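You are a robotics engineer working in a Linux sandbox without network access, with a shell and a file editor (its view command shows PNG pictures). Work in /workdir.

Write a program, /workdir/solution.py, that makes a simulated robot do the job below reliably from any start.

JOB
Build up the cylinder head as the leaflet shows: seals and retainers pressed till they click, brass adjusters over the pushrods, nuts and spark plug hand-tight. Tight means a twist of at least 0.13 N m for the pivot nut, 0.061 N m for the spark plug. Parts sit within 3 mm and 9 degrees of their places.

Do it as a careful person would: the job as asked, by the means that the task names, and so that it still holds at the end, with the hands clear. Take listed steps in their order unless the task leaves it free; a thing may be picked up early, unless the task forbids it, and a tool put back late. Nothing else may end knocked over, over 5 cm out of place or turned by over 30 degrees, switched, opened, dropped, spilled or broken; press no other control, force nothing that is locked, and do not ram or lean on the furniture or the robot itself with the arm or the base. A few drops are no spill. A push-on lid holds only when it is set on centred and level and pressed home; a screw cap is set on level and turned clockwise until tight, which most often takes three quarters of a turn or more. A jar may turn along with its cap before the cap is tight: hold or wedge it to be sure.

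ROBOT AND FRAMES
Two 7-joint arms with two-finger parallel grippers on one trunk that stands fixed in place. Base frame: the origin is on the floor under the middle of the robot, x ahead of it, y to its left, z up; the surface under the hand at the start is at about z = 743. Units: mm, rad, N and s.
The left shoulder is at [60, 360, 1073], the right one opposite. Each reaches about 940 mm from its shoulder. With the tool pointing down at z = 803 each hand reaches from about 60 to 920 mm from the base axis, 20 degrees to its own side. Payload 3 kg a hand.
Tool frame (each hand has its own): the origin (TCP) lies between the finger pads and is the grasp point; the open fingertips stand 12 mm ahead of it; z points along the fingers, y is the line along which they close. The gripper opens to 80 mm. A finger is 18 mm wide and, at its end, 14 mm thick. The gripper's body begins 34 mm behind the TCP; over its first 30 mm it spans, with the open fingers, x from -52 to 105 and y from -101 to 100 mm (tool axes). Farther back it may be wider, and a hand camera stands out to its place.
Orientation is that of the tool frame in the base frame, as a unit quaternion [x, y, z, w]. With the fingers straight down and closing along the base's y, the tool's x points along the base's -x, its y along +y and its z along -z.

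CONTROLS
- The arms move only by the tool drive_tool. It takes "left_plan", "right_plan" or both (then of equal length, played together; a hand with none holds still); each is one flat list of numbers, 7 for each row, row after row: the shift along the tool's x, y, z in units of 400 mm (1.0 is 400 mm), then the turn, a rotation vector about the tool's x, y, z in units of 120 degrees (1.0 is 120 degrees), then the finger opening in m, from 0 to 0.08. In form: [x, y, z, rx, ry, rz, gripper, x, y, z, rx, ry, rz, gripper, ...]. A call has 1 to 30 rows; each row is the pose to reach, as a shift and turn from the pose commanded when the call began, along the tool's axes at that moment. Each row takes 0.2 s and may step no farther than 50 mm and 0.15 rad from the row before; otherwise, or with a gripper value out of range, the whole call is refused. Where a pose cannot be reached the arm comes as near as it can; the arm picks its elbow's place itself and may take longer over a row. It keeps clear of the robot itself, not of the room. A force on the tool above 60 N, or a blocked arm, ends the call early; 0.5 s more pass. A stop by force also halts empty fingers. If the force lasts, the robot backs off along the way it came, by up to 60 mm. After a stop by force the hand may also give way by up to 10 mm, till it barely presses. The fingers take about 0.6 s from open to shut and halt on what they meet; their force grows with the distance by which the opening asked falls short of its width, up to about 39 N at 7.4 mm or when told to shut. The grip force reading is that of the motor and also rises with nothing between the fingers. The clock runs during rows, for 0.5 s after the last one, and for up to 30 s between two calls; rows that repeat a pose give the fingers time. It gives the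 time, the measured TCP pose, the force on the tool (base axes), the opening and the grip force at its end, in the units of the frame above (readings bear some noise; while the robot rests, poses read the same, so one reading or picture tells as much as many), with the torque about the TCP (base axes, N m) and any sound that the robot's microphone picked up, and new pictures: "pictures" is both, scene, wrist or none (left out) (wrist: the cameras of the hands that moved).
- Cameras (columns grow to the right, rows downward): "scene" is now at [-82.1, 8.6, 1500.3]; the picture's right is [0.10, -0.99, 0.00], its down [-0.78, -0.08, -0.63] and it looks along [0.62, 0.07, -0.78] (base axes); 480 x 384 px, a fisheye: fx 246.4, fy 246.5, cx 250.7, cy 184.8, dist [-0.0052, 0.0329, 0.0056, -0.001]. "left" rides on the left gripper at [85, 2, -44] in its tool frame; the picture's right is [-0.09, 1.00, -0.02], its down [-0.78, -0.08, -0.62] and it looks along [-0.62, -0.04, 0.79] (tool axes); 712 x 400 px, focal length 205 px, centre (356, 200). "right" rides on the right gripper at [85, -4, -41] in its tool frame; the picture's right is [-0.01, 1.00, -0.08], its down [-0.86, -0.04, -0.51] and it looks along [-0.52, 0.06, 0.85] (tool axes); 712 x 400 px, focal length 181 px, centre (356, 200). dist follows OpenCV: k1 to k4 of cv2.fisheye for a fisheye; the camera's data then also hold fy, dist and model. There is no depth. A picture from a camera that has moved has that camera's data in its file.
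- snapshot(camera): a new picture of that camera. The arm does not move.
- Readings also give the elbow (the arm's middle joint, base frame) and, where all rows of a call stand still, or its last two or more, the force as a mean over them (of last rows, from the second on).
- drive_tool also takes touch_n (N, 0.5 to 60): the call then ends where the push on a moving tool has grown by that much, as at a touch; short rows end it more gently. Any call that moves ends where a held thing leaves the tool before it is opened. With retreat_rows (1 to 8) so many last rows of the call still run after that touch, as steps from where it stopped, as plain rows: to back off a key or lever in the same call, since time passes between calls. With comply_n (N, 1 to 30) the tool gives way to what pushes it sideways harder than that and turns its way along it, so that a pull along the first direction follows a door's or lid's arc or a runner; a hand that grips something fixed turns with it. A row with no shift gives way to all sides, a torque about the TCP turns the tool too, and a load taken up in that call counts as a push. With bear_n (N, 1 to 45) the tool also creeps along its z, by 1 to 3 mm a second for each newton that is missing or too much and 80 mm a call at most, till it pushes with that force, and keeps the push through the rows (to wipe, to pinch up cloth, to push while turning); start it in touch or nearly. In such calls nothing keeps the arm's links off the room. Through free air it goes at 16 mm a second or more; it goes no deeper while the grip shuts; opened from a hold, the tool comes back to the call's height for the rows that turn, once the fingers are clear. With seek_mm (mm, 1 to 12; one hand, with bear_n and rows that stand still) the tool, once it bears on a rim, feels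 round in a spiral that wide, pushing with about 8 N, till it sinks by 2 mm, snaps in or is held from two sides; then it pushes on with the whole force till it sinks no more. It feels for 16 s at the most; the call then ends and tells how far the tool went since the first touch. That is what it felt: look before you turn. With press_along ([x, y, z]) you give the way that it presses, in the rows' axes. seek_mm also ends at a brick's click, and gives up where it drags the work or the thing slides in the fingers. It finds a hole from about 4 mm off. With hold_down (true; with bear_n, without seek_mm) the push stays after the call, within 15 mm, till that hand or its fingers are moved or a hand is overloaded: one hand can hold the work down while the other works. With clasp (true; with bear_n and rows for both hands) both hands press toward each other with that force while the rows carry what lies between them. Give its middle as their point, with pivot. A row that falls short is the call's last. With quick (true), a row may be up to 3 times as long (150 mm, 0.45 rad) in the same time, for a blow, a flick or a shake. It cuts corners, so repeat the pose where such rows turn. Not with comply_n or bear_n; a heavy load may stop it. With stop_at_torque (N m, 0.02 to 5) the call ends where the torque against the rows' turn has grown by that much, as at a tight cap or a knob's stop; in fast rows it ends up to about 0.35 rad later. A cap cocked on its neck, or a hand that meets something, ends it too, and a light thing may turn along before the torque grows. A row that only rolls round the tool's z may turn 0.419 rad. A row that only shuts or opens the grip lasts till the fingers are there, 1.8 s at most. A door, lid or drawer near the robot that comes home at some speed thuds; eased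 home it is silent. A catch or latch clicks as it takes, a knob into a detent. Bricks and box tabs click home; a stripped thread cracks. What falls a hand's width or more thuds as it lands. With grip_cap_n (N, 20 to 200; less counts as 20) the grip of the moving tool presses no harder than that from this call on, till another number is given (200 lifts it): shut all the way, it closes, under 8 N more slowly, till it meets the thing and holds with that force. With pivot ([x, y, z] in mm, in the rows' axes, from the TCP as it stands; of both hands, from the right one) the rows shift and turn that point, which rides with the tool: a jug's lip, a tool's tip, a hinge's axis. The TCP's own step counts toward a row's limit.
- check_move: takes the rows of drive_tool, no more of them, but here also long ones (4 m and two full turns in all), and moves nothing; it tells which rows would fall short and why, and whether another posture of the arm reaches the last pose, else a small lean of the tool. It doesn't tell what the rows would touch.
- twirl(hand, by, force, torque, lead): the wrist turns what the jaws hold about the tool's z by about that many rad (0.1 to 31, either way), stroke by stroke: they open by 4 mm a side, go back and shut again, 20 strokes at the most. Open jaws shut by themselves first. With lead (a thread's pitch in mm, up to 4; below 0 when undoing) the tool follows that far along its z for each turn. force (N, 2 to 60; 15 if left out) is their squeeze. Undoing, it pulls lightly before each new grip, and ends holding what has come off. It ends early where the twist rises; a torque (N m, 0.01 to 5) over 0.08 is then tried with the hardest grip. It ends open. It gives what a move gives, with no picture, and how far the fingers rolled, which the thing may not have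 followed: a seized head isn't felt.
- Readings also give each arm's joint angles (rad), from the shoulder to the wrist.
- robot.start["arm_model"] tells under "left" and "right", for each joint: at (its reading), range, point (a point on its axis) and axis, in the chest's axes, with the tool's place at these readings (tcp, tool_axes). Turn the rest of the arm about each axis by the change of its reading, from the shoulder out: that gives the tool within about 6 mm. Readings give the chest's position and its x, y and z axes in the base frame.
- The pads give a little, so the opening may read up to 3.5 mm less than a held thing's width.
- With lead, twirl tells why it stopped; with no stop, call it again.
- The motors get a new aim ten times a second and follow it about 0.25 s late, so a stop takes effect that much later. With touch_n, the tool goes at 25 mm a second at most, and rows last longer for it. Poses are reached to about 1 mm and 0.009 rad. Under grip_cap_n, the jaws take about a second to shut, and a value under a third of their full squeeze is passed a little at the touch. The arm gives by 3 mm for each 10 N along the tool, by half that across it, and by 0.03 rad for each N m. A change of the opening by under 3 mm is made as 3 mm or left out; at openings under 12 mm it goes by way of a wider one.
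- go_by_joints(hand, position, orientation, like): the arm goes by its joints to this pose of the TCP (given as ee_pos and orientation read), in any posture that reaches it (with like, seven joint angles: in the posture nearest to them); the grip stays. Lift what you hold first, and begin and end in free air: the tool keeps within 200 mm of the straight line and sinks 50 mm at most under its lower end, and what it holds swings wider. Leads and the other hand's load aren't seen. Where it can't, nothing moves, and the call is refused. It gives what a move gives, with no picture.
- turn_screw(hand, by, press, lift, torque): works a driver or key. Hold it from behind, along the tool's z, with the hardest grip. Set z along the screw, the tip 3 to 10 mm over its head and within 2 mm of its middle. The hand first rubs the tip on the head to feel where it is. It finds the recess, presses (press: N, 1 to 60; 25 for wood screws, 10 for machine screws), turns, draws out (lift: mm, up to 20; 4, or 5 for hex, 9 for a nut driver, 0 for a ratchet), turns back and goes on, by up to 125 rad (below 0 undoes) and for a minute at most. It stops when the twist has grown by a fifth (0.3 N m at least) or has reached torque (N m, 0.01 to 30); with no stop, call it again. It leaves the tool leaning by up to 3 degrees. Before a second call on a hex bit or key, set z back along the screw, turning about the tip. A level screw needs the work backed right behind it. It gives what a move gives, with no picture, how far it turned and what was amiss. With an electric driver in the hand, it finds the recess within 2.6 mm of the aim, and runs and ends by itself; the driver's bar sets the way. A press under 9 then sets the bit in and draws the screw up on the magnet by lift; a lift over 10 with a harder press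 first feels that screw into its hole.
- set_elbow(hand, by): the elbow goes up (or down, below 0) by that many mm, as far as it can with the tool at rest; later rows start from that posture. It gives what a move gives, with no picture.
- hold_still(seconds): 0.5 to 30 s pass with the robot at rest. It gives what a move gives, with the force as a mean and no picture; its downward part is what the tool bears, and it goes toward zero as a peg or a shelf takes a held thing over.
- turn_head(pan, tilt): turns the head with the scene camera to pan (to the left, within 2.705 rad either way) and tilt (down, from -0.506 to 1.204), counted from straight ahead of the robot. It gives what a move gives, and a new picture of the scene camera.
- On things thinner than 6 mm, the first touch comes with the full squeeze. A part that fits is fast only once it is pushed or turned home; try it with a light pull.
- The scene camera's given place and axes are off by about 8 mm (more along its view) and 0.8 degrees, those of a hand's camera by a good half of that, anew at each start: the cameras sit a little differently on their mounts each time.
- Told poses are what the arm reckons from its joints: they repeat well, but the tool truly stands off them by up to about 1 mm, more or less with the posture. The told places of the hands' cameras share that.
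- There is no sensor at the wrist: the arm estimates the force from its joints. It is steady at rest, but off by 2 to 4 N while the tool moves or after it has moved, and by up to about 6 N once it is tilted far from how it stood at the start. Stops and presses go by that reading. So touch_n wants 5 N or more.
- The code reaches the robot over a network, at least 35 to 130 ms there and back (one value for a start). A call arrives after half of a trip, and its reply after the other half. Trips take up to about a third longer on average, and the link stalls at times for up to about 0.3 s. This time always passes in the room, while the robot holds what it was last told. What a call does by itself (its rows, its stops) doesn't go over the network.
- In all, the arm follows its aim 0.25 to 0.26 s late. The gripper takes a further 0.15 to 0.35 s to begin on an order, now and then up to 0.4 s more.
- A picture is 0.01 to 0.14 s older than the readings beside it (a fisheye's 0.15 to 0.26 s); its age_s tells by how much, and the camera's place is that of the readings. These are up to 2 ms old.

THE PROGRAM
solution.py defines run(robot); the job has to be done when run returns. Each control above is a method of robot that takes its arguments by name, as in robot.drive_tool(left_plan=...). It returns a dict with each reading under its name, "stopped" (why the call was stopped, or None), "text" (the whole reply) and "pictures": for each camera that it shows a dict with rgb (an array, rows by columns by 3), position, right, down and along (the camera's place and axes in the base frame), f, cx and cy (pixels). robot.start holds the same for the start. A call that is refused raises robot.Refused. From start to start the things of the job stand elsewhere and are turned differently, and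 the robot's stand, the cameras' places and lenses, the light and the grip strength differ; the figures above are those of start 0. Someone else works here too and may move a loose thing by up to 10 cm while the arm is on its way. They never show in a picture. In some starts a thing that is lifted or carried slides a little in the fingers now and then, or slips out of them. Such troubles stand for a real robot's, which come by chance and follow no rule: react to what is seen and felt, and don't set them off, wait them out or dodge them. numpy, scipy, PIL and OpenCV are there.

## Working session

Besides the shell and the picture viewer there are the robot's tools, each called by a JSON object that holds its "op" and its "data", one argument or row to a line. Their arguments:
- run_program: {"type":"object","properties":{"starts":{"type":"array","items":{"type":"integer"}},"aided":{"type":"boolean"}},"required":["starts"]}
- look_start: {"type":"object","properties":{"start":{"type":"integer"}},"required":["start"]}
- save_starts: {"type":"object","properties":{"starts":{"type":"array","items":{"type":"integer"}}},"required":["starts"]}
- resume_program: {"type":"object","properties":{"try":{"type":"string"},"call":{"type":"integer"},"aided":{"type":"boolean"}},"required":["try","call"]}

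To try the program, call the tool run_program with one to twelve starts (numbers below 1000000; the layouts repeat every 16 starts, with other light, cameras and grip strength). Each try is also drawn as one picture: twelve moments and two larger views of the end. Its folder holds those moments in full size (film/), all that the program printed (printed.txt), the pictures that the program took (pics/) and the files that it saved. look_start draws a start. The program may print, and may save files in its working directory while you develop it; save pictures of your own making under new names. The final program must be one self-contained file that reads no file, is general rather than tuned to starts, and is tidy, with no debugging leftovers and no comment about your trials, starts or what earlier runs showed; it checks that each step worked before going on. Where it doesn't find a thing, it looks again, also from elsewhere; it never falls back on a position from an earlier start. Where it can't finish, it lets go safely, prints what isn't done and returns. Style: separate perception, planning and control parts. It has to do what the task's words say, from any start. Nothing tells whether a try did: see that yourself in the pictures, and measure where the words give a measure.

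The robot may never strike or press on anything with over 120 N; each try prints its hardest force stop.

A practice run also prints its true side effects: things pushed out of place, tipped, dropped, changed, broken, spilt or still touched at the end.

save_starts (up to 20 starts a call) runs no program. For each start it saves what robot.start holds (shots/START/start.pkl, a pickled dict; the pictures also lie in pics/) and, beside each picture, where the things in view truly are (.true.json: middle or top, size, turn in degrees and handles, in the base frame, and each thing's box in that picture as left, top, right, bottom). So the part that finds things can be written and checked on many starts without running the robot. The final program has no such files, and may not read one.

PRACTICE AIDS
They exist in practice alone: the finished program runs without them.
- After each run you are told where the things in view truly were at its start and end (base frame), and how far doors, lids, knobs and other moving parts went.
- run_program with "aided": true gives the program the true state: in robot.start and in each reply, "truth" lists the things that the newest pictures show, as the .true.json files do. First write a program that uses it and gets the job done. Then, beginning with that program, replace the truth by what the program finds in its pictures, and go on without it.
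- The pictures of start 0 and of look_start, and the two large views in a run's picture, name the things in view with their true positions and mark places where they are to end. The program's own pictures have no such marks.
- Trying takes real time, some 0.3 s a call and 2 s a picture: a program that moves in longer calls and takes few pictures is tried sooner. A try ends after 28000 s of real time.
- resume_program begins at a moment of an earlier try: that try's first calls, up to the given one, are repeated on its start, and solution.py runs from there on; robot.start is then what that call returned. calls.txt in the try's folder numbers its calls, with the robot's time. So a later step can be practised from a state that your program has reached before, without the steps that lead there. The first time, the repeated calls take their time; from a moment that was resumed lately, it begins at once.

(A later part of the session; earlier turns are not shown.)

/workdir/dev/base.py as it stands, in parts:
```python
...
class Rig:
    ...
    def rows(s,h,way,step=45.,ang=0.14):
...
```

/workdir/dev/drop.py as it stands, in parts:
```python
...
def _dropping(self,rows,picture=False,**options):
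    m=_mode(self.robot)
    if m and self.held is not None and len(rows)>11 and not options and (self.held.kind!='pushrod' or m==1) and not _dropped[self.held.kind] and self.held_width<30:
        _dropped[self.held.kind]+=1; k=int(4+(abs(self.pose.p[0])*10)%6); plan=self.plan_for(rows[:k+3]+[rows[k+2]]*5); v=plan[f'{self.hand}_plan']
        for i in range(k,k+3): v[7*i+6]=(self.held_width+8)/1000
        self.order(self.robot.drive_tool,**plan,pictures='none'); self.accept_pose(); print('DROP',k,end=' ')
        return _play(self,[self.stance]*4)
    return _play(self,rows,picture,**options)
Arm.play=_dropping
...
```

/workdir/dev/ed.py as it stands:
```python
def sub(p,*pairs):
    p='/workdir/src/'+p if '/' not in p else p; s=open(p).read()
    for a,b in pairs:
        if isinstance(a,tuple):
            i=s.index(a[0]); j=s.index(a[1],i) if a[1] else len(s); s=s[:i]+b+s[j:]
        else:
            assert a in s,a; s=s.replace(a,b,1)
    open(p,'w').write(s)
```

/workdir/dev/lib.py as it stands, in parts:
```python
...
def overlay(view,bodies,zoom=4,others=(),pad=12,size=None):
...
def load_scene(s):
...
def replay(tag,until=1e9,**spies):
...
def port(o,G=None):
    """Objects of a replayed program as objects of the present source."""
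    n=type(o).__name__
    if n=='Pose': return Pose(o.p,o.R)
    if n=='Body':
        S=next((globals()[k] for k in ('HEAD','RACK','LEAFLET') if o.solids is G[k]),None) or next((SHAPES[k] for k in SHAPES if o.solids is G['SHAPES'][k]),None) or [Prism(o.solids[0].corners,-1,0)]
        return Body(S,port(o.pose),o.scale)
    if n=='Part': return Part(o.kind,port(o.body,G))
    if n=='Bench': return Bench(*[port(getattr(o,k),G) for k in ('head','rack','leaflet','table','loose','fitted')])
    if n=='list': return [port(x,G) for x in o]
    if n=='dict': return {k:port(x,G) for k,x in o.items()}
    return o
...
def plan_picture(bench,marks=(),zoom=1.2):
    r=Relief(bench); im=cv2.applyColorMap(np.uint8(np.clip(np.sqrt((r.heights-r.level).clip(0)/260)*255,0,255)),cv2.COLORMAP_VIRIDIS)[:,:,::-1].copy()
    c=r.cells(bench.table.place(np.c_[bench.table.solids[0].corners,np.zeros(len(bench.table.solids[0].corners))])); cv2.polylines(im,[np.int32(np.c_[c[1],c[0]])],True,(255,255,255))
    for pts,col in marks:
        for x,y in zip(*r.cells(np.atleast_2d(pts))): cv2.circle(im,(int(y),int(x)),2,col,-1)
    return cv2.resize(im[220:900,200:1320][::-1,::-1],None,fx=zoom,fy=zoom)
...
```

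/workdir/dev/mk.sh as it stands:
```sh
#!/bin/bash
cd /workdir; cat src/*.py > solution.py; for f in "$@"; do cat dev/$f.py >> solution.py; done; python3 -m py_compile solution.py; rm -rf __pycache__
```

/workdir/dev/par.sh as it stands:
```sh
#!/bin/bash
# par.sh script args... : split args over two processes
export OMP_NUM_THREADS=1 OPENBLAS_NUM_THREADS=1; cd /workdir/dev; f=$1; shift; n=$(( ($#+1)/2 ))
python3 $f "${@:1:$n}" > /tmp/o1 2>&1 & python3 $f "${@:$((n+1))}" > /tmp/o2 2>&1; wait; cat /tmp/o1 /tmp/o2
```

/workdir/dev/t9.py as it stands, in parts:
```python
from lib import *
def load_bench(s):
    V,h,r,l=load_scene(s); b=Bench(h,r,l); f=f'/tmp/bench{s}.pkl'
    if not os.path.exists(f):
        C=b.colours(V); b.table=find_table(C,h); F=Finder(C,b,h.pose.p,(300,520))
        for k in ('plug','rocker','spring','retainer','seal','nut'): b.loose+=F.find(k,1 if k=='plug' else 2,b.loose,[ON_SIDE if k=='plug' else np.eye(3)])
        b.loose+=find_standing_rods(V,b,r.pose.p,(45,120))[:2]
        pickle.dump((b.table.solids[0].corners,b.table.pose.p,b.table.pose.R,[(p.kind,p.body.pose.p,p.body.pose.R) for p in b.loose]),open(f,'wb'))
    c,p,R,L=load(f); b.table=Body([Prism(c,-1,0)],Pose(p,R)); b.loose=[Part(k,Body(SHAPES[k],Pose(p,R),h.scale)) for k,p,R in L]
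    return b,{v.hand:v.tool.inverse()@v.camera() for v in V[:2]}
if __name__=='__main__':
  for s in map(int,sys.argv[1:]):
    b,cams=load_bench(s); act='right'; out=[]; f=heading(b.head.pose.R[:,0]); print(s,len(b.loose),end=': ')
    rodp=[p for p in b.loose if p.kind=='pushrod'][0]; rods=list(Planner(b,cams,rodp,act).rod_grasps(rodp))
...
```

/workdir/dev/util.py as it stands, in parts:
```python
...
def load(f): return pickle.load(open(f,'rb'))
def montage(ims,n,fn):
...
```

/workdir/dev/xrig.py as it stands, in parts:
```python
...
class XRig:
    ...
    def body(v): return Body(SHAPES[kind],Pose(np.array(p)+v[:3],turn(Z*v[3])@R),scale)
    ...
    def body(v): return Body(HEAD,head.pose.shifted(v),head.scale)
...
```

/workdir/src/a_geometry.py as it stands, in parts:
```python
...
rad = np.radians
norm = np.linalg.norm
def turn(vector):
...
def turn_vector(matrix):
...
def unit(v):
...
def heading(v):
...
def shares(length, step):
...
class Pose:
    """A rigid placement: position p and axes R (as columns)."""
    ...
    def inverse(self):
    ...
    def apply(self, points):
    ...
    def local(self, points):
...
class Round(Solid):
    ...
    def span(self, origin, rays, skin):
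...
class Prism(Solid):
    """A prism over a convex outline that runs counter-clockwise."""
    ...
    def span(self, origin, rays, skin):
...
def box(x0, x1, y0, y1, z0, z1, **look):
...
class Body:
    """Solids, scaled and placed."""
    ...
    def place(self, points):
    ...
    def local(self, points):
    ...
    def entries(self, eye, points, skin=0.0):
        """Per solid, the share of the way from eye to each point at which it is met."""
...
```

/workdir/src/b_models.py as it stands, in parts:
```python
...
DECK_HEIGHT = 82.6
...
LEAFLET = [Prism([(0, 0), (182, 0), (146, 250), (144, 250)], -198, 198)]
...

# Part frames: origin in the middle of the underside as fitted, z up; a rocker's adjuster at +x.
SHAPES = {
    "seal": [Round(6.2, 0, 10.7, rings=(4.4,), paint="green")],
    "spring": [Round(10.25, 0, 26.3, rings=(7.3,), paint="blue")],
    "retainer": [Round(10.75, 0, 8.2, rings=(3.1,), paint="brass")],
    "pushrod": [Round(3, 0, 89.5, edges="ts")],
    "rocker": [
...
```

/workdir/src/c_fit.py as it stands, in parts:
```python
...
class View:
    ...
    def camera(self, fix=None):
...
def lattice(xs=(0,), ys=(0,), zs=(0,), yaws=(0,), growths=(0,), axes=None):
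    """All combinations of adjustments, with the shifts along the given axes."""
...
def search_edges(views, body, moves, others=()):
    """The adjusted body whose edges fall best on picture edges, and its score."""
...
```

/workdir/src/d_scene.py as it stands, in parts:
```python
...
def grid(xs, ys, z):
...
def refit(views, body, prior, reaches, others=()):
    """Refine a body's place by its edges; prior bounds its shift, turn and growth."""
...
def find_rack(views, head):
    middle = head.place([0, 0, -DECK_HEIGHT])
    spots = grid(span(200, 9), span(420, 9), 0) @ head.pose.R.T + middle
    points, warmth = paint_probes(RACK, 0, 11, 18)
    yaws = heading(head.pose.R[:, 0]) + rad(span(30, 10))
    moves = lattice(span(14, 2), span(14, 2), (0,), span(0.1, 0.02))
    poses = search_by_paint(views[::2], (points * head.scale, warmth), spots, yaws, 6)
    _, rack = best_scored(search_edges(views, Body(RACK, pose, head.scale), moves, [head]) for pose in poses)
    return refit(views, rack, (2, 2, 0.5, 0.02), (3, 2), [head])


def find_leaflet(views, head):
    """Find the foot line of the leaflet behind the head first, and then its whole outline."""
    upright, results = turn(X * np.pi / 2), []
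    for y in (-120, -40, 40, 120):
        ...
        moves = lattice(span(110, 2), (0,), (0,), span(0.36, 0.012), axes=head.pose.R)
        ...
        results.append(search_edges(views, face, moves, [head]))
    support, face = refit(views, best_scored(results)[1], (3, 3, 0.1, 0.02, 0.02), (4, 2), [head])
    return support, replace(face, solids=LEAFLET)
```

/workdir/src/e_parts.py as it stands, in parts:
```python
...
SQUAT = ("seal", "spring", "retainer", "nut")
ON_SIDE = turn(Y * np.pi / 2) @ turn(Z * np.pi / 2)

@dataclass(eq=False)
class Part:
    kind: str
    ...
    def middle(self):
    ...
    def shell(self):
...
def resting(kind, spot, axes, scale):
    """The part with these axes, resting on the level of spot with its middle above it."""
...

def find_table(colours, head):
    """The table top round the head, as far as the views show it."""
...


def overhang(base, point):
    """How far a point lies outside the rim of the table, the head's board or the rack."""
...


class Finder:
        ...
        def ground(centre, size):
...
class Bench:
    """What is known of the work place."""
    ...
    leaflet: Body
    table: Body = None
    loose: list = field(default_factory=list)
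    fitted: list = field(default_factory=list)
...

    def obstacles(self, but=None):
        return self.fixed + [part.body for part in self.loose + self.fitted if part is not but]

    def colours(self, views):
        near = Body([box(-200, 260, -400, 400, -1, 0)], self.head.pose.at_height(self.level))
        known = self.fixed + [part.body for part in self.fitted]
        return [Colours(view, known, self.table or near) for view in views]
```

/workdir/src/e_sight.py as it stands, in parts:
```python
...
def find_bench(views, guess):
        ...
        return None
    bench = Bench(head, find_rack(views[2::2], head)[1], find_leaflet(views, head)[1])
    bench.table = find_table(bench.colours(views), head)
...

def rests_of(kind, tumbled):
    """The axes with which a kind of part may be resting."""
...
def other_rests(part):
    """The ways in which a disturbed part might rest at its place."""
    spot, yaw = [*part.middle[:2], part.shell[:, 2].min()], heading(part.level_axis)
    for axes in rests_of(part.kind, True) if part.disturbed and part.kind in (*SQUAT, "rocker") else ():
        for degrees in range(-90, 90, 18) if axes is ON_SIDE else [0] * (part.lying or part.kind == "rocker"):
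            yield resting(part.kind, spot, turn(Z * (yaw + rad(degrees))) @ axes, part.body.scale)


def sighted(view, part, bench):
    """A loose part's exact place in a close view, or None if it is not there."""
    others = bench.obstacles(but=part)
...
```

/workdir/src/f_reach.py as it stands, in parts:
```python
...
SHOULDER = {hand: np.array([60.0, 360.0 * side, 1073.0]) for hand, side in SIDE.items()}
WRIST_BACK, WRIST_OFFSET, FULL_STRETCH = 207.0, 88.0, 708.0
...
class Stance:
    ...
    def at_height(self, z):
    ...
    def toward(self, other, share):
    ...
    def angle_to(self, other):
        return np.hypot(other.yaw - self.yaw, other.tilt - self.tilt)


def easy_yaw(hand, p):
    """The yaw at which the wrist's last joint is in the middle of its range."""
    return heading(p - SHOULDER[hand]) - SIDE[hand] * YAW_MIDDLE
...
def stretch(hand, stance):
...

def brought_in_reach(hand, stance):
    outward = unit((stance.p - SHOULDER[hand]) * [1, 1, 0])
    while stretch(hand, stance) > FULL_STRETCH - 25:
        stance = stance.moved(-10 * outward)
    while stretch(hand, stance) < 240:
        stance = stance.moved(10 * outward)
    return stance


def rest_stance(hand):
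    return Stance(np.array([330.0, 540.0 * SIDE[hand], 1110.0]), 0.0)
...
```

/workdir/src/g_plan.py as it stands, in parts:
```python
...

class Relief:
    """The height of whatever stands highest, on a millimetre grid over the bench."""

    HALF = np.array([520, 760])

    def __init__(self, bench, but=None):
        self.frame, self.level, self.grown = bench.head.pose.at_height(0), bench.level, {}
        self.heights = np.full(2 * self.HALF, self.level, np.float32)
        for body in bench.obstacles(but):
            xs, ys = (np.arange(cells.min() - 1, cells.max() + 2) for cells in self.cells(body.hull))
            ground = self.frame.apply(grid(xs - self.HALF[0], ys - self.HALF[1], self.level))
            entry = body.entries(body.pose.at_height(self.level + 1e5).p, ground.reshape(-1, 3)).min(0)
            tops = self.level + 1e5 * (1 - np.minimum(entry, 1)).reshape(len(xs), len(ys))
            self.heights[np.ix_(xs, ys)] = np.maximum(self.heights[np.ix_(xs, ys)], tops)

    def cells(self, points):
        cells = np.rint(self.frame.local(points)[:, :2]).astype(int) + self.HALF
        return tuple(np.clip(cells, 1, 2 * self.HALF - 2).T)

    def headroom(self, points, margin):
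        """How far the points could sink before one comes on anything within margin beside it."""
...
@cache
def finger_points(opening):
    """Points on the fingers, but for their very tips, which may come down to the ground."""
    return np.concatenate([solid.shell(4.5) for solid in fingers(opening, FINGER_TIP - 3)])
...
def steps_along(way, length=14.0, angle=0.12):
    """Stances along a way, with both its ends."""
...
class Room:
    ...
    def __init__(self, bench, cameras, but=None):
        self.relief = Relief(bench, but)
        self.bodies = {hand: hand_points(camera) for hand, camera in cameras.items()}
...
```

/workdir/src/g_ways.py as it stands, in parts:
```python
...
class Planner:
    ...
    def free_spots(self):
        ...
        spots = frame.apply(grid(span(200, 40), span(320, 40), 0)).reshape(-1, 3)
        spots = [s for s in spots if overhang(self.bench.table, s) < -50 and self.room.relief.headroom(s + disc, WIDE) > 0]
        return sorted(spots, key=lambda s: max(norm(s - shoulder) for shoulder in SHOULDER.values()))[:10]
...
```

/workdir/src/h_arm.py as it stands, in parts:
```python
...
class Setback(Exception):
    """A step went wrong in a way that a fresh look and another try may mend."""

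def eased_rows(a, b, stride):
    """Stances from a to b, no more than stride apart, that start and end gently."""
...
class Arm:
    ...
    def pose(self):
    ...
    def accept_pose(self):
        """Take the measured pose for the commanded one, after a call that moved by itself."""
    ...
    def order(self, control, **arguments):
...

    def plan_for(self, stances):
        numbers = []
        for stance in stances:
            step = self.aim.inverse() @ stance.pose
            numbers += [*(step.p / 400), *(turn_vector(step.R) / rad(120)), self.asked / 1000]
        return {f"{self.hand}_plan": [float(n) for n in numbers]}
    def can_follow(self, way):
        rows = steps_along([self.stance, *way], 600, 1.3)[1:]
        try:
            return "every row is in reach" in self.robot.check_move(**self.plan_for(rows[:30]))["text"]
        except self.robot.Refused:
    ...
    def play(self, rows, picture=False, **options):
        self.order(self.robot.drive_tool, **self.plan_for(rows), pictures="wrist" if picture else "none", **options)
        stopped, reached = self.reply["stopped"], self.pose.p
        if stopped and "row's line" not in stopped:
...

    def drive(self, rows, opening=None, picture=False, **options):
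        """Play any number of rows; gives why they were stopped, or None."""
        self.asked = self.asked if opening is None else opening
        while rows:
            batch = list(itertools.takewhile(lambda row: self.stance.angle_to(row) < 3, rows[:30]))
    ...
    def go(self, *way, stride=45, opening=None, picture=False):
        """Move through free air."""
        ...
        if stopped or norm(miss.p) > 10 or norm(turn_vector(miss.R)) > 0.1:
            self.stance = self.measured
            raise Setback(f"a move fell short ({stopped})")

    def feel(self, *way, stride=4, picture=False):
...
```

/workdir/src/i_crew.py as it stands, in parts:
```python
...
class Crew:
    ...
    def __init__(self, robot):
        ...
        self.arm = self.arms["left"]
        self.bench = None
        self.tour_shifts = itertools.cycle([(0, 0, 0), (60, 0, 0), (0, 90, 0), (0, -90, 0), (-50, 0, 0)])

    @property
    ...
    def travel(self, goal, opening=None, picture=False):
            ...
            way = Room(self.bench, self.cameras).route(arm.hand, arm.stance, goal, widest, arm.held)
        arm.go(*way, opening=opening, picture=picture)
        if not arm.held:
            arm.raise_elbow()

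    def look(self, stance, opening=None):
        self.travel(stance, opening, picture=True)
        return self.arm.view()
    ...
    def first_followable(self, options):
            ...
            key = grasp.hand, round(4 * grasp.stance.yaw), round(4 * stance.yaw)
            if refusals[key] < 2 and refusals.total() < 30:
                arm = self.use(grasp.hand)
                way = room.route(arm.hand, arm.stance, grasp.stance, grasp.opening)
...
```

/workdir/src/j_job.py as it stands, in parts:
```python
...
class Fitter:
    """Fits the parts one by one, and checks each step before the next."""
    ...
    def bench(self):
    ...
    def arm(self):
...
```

View /workdir/v/a.png

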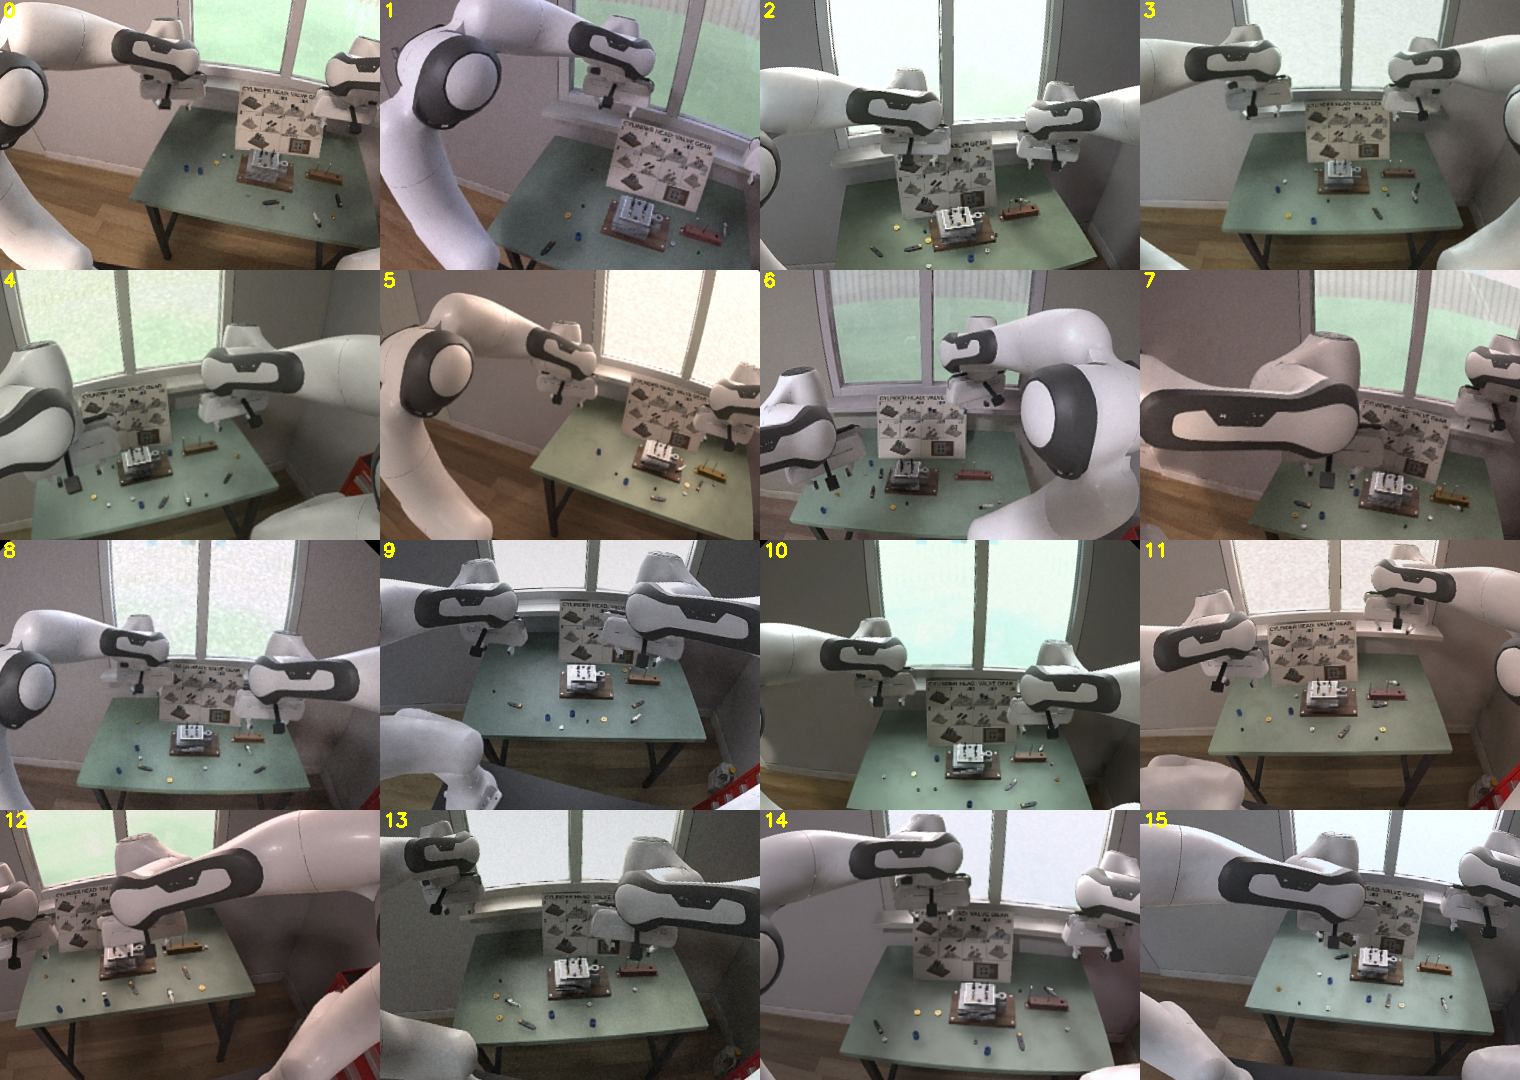

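```bash
cd /workdir/dev && cat > t12.py <<'E'
from lib import *
from t9 import load_bench
for s in map(int,sys.argv[1:]):
    b,cams=load_bench(s); V,h,r,l=load_scene(s); T=b.table.solids[0]
    i=np.argmax(norm(T.sides,axis=1)*(T.normals[:,0]<-.8)); mid=T.corners[i]+T.sides[i]/2; yaw=heading(-T.normals[i])
    F=b.table.pose@Pose([*mid,0],turn(Z*yaw))
    top=Body([box(0,600,-500,500,-1,0,edges='t')],F)
    sc,top=search_edges(V,top,lattice(span(30,3),span(40,3),(0,),span(.03,.01),span(.04,.01),axes=F.R),b.fixed)
    su,top=refit(V,top,(3,3,.1,.01,.01),(4,2),b.fixed)
    up=turn(X*np.pi/2)
    sill=Body([Prism([(0,-30),(100,-30),(100,0),(0,0)],-450,450,edges='s')],top.pose@Pose([545,0,190],up))
    s2,sill=search_edges(V,sill,lattice(span(60,2),(0,),span(50,2),axes=top.pose.R),b.fixed)
    print(s,'len %.0f'%norm(T.sides[i]),'table %.2f %.2f'%(su,top.scale),F.local(top.pose.p)[:2].round(),'dyaw %.1f'%np.degrees(heading(F.R.T@top.pose.R[:,0])),'head',top.pose.local(h.pose.p)[:2].round(),'%.1f'%np.degrees(heading(top.pose.R.T@h.pose.R[:,0])),'leaf',top.pose.local(l.pose.p)[:2].round(),'%.1f %.2f'%(np.degrees(heading(top.pose.R.T@l.pose.R[:,0])),l.scale),'sill %.2f'%s2,top.pose.local(sill.pose.p).round())
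    if s in (0,33): montage([overlay(V[k],[top,sill],others=b.fixed,size=700) for k in (0,3,4,9)],2,f'/workdir/v/s{s}.png')
E
./par.sh t12.py 0 3 4 5 7 8 9 10 11 12 13 14 18 33 38
```

```text
0 len 930 table 0.49 1.00 [ -2. -13.] dyaw 0.3 head [251.  16.] 0.1 leaf [390. -46.] 8.2 1.00 sill 0.30 [553.  -0. 194.]
3 len 954 table 0.47 1.00 [-6. -1.] dyaw 0.0 head [252.  16.] -0.0 leaf [394. -37.] 3.8 1.01 sill 0.22 [559.   0. 218.]
4 len 936 table 0.47 1.00 [-0.  8.] dyaw -0.4 head [249.  16.] -0.0 leaf [390.  46.] -7.3 1.00 sill 0.29 [547.   0. 194.]
5 len 954 table 0.61 1.00 [-3. -1.] dyaw 0.0 head [249.  16.] -0.0 leaf [377.  19.] 5.5 1.00 sill 0.37 [553.  -0. 192.]
7 len 954 table 0.51 1.00 [-3. -2.] dyaw -0.0 head [249.  17.] 0.0 leaf [406.   3.] -8.4 1.01 sill 0.32 [553.  -0. 192.]
8 len 954 table 0.53 1.00 [-1. -0.] dyaw -0.3 head [250.  15.] -0.1 leaf [404. -25.] -4.9 1.05 sill 0.28 [553.  -0. 192.]
9 len 954 table 0.55 1.00 [-3. -1.] dyaw 0.0 head [249.  16.] -0.0 leaf [390. -79.] -1.7 1.01 sill 0.31 [555.   0. 188.]
10 len 954 table 0.49 1.00 [-2.  1.] dyaw 0.0 head [248.  14.] -0.0 leaf [373.  -5.] 3.3 1.05 sill 0.27 [563.  -0. 184.]
11 len 924 table 0.61 1.00 [ 0. 14.] dyaw -0.3 head [249.  16.] -0.0 leaf [381.  68.] 3.8 1.03 sill 0.31 [555.  -0. 190.]
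12 len 954 table 0.59 1.00 [-3. -2.] dyaw 0.0 head [249.  17.] -0.0 leaf [391. 139.] -7.7 1.07 sill 0.32 [547.   0. 194.]
13 len 954 table 0.57 1.00 [-3. -2.] dyaw -0.0 head [249.  17.] 0.0 leaf [404. -58.] -3.9 0.99 sill 0.29 [549.  -0. 192.]
14 len 954 table 0.64 1.00 [-3. -2.] dyaw -0.0 head [249.  17.] 0.0 leaf [404.  95.] 2.7 1.05 sill 0.23 [551.  -0. 220.]
18 len 948 table 0.40 1.00 [-4.  1.] dyaw -0.1 head [250.  18.] 0.1 leaf [357.  21.] 0.6 1.00 sill 0.21 [553.  -0. 190.]
33 len 954 table 0.55 1.00 [-4. -1.] dyaw -0.0 head [250.  17.] 0.0 leaf [402. -31.] 0.6 0.99 sill 0.29 [549.   0. 194.]
38 len 954 table 0.40 1.00 [-1. -1.] dyaw -0.4 head [250.  16.] 0.0 leaf [405. -20.] 2.6 1.03 sill 0.29 [551.  -0. 194.]
```

View /workdir/v/s33.png

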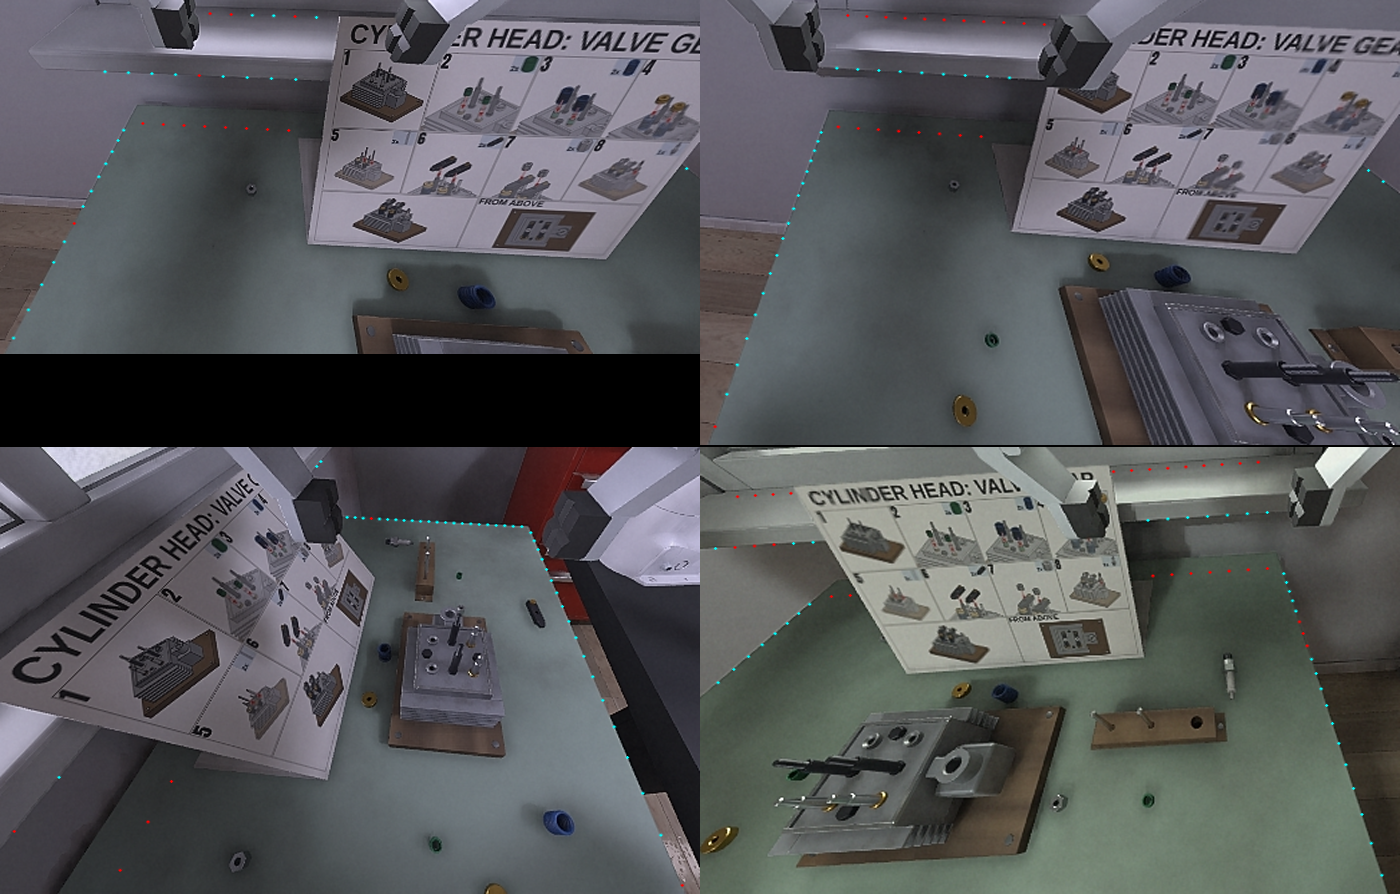

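```bash
cd /workdir/dev && cat > x.py <<'E'
from ed import sub
sub('e_sight.py',
(("""    spot, yaw = [*part.middle[:2], part.shell""","""def sighted("""),'''    spot, yaw = [*part.middle[:2], part.shell[:, 2].min()], heading(part.level_axis)
    rests = rests_of("rocker", True) if part.kind == "rocker" else []
    if part.kind in SQUAT:
        rests = [turn(Z * rad(degrees)) @ ON_SIDE for degrees in range(-90, 90, 18)] + [np.eye(3)] * int(part.lying)
    return [resting(part.kind, spot, turn(Z * yaw) @ axes, part.body.scale) for axes in rests if part.disturbed]


'''),
(("""    bench = Bench(head, find_rack""","""def rests_of"""),'''    return Bench(head, find_rack(views[2::2], head), find_leaflet(views, head), find_table(views, head))


'''))
sub('b_models.py',("""# Part frames:""","""# Table frame: origin in the middle of the top's front edge, x toward the wall with its window sill.
TABLE = [box(0, 650, -500, 500, -1, 0, edges="t")]
WALL = [box(546, 640, -760, 760, 0, 200), box(630, 780, -760, 760, 0, 900)]

# Part frames:"""))
sub('d_scene.py',
("return refit(views, rack, (2, 2, 0.5, 0.02), (3, 2), [head])","return refit(views, rack, (2, 2, 0.5, 0.02), (3, 2), [head])[1]"),
("    support, face = refit(views, best","    _, face = refit(views, best"),
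("""    return support, replace(face, solids=LEAFLET)
""","""    return replace(face, solids=LEAFLET)


def find_table(views, head):
    guess = Body(TABLE, Pose(head.place([-280, 0, -DECK_HEIGHT]), head.pose.R))
    moves = lattice(span(120, 4), span(120, 4), (0,), span(0.06, 0.015), axes=head.pose.R)
    return refit(views, search_edges(views, guess, moves, [head])[1], (3, 3, 0.1, 0.01, 0.01), (4, 2), [head])[1]
"""))
sub('e_parts.py',
(("def find_table(colours, head):","def overhang("),""),
("    table: Body = None\n","    table: Body\n"),
(("""        near = Body([box(-200, 260""","""        known = self.fixed"""),""),
("self.table or near","self.table"))
sub('g_plan.py',("for body in bench.obstacles(but):","for body in [replace(bench.table, solids=WALL), *bench.obstacles(but)]:"))
sub('h_arm.py',
("""    def plan_for(self, stances):
        numbers = []
        for stance in stances:
            step = self.aim.inverse() @ stance.pose
""","""    def plan_for(self, poses):
        numbers = []
        for pose in poses:
            step = self.aim.inverse() @ pose
"""),
("""        rows = steps_along([self.stance, *way], 600, 1.3)[1:]
""","""        rows = [stance.pose for stance in steps_along([self.stance, *way], 600, 1.3)[1:31]]
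"""),
("self.plan_for(rows[:30]))[","self.plan_for(rows))["),
("""        self.order(self.robot.drive_tool, **self.plan_for(rows), pictures="wrist" if picture else "none", **options)
""","""        plan = self.plan_for(row.pose for row in rows)
        self.order(self.robot.drive_tool, **plan, pictures="wrist" if picture else "none", **options)
"""),
('''    def drive(self, rows,''','''    def straighten(self):
        """Turn a hand that a stop has left aslant back to its stance."""
        slant = norm(turn_vector(self.aim.R.T @ self.stance.pose.R))
        if slant > 0.06:
            poses = (self.aim.toward(self.stance.pose, share) for share in shares(slant, 0.1))
            self.order(self.robot.drive_tool, **self.plan_for(poses))
            self.accept_pose()

    def drive(self, rows,'''),
("""        self.asked = self.asked if opening is None else opening
""","""        self.straighten()
        self.asked = self.asked if opening is None else opening
"""),
("""            self.stance = self.measured
            raise Setback(f"a move fell short ({stopped})")
""","""            self.accept_pose()
            raise FellShort(f"a move fell short ({stopped})")
"""),
('''def eased_rows(''','''class FellShort(Setback):
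    """A move through what seemed free air did not arrive."""


def eased_rows('''))
sub('i_crew.py',
("""        self.bench = None
""","""        self.bench = None
        self.barred = []  # stances that a hand could not get to
"""),
("""        arm.go(*way, opening=opening, picture=picture)
""","""        try:
            arm.go(*way, opening=opening, picture=picture)
        except FellShort:
            self.barred.append(goal)
            raise
"""),
("""            if refusals[key] < 2 and refusals.total() < 30:
""","""            barred = any(s.resembles(other) for s in (grasp.stance, stance) for other in self.barred)
            if refusals[key] < 2 and refusals.total() < 30 and not barred:
"""))
sub('f_reach.py',("""        return np.hypot(other.yaw - self.yaw, other.tilt - self.tilt)
""","""        return np.hypot(other.yaw - self.yaw, other.tilt - self.tilt)

    def resembles(self, other):
        return norm((other.p - self.p)[:2]) < 20 and self.angle_to(other) < 0.5
"""))
E
python3 x.py; python3 - <<'E'
s=open('t9.py').read()
i=s.index('def load_bench');j=s.index("if __name__")
s=s[:i]+'''def load_bench(s):
    V,h,r,l=load_scene(s); b=Bench(h,r,l,find_table(V,h)); L=load(f'/tmp/bench{s}.pkl')[3]; b.loose=[Part(k,Body(SHAPES[k],Pose(p,R),h.scale)) for k,p,R in L]
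    return b,{v.hand:v.tool.inverse()@v.camera() for v in V[:2]}
'''+s[j:].replace("print(s,len(b.loose),end=': ')","t=time.time(); Relief(b); print(s,b.table.local(b.head.pose.p)[:2].round(),'%.2f %.2fs'%(b.table.scale,time.time()-t),end=': ')")
open('t9.py','w').write(s)
s=open('lib.py').read()
s=s.replace("for k in ('HEAD','RACK','LEAFLET') if o.solids is G[k])","for k in ('HEAD','RACK','LEAFLET','TABLE') if o.solids is G.get(k))")
s=s.replace("return Part(o.kind,port(o.body,G))","return Part(o.kind,port(o.body,G),getattr(o,'disturbed',False))")
open('lib.py','w').write(s)
s=open('drop.py').read()
s=s.replace("self.plan_for(rows[:k+3]+[rows[k+2]]*5)","self.plan_for(r.pose for r in rows[:k+3]+[rows[k+2]]*5)")
open('drop.py','w').write(s)
E
./par.sh t9.py 0 3 4 5 7 8 9 10 11 12 13 14 18 33 38
```

```text
0 [251.  16.] 1.00 0.30s: [roc [-143.  -48.] relay R21/0>-0W[-201.  161.]]
3 [250.  16.] 1.00 0.24s: [nut [ 71. 112.] 0rake right yaw 15 dir 30] (2s)
4 [250.  16.] 1.00 0.24s: 
5 [250.  16.] 1.00 0.25s: [ret [ 90. -19.] 0rake right yaw -45 dir -75] (2s)
7 [250.  17.] 1.00 0.24s: [plu [   2. -288.] relay R-6/0>-0*W[-161.  118.]]
8 [250.  15.] 1.00 0.22s: [plu [ -38. -272.] relay R17/0>45[-175.   -8.]]
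9 [250.  16.] 1.00 0.28s: [nut [83. -1.] 12rake left yaw 0 dir 75] (2s)
10 [249.  14.] 1.00 0.23s: [plu [ 100. -347.] relay R-29/0>135[-169.   89.]]
11 [250.  16.] 1.00 0.33s: [plu [ 126. -303.] relay R71/-18>-45[-175. -133.]]
12 [250.  17.] 1.00 0.27s: 
13 [250.  17.] 1.00 0.29s: [sea [82. 25.] 12rake left yaw -30 dir 75] (3s)
14 [250.  17.] 1.00 0.24s: [plu [ 109. -286.] relay R44/0>45[-160.  105.]]
18 [251.  18.] 1.00 0.23s: [plu [ 107. -309.] relay R72/0>0*[-209.   -0.]]
33 [251.  17.] 1.00 0.23s: [ret [111.  38.] 0rake left yaw -15 dir 90] (4s), [plu [ 105. -368.] relay R-1/0>45[-202.   -8.]]
38 [251.  16.] 1.00 0.26s: 
```

```bash
cd /workdir/dev && cat > x.py <<'E'
from ed import sub
sub('g_plan.py',
(("class Relief:","    def headroom("),'''class Relief:
    """The height of whatever stands highest, on a millimetre grid over the bench."""

    HALF = np.array([520, 760])

    def __init__(self, bench, bodies, ground=None):
        self.frame, self.level, self.grown = bench.head.pose.at_height(0), bench.level, {}
        self.heights = np.full(2 * self.HALF, self.level, np.float32) if ground is None else ground.heights.copy()
        for body in bodies:
            xs, ys = (np.arange(cells.min() - 1, cells.max() + 2) for cells in self.cells(body.hull))
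            spots = self.frame.apply(grid(xs - self.HALF[0], ys - self.HALF[1], self.level))
            entry = body.entries(body.pose.at_height(self.level + 1e5).p, spots.reshape(-1, 3)).min(0)
            tops = self.level + 1e5 * (1 - np.minimum(entry, 1)).reshape(len(xs), len(ys))
            self.heights[np.ix_(xs, ys)] = np.maximum(self.heights[np.ix_(xs, ys)], tops)

    def cells(self, points):
        cells = np.rint(self.frame.local(points)[:, :2]).astype(int) + self.HALF
        return tuple(np.clip(cells, 1, 2 * self.HALF - 2).T)

'''),
("""@cache
def finger_points""","""@cache
def fixed_relief(bench):
    return Relief(bench, [replace(bench.table, solids=WALL), *bench.fixed])


@cache
def finger_points"""),
("self.relief = Relief(bench, but)","self.relief = Relief(bench, bench.part_bodies(but), fixed_relief(bench))"))
sub('e_parts.py',("@dataclass\nclass Bench:","@dataclass(eq=False)\nclass Bench:"),
("""    def obstacles(self, but=None):
        return self.fixed + [part.body for part in self.loose + self.fitted if part is not but]
""","""    def part_bodies(self, but=None):
        return [part.body for part in self.loose + self.fitted if part is not but]

    def obstacles(self, but=None):
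        return self.fixed + self.part_bodies(but)
"""))
sub('g_ways.py',("overhang(self.bench.table, s) < -50","overhang(self.bench.table, s) < -80"))
sub('f_reach.py',(("def brought_in_reach","def rest_stance"),'''def brought_in_reach(hand, stance):
    """The stance moved toward or away from the shoulder till the arm is at ease, if that can be done."""
    outward = unit((stance.p - SHOULDER[hand]) * [1, 1, 0])
    moved = (stance.moved(by * outward) for by in sorted(span(500, 10), key=abs))
    return next((s for s in moved if 240 <= stretch(hand, s) <= FULL_STRETCH - 25), stance)


'''))
E
python3 x.py; sed -i 's/Relief(b);/Room(b,cams);/' t9.py; sed -i 's/r=Relief(bench);/r=Relief(bench,bench.part_bodies(),fixed_relief(bench));/' lib.py; ./par.sh t9.py 0 33 18 10; ./mk.sh drop rec; cat > r19.py <<'E'
from lib import *
os.environ['NEW']='1'
for tag in sys.argv[1:]:
    R=replay(tag); print('==',tag,'replayed to',R.n,'of',len(R.log))
E
./par.sh r19.py 020_start92 020_start88 020_start53 019_start89
```

```text
0 [251.  16.] 1.00 0.30s: [roc [-143.  -48.] relay R21/0>0W[-161.  161.]]
33 [251.  17.] 1.00 0.29s: [ret [111.  38.] 0rake left yaw -15 dir 90] (4s), [plu [ 105. -368.] relay R-1/0>45[-163.   -8.]]
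18 [251.  18.] 1.00 0.32s: [plu [ 107. -309.] relay R72/0>0*[-169.   -0.]]
10 [249.  14.] 1.00 0.24s: [plu [ 100. -347.] relay R-29/0>135[-169.   89.]]
FLIP
== 020_start92 replayed to 66 of 66
DROP 9 seal: the seal slipped out of the fingers
the seal has slid in the fingers
seal: the seal lies another way
== 020_start88 replayed to 45 of 46
DROP 8 seal: the seal slipped out of the fingers
== 020_start53 replayed to 57 of 57
DROP 5 seal: the seal slipped out of the fingers
== 019_start89 replayed to 67 of 459
```

```bash
cd /workdir/dev && cat >> rec.py <<'E'
_build=Fitter.build
def _b(self):
    try: _build(self)
    except (Impasse,Setback): raise
    except Exception: print(_tb.format_exc()[-700:]); raise
Fitter.build=_b
E
./mk.sh drop rec; rm -rf ../runs/020_start{92,95,85,88,89,91,83,53,76}
```

```text
(no output)
```

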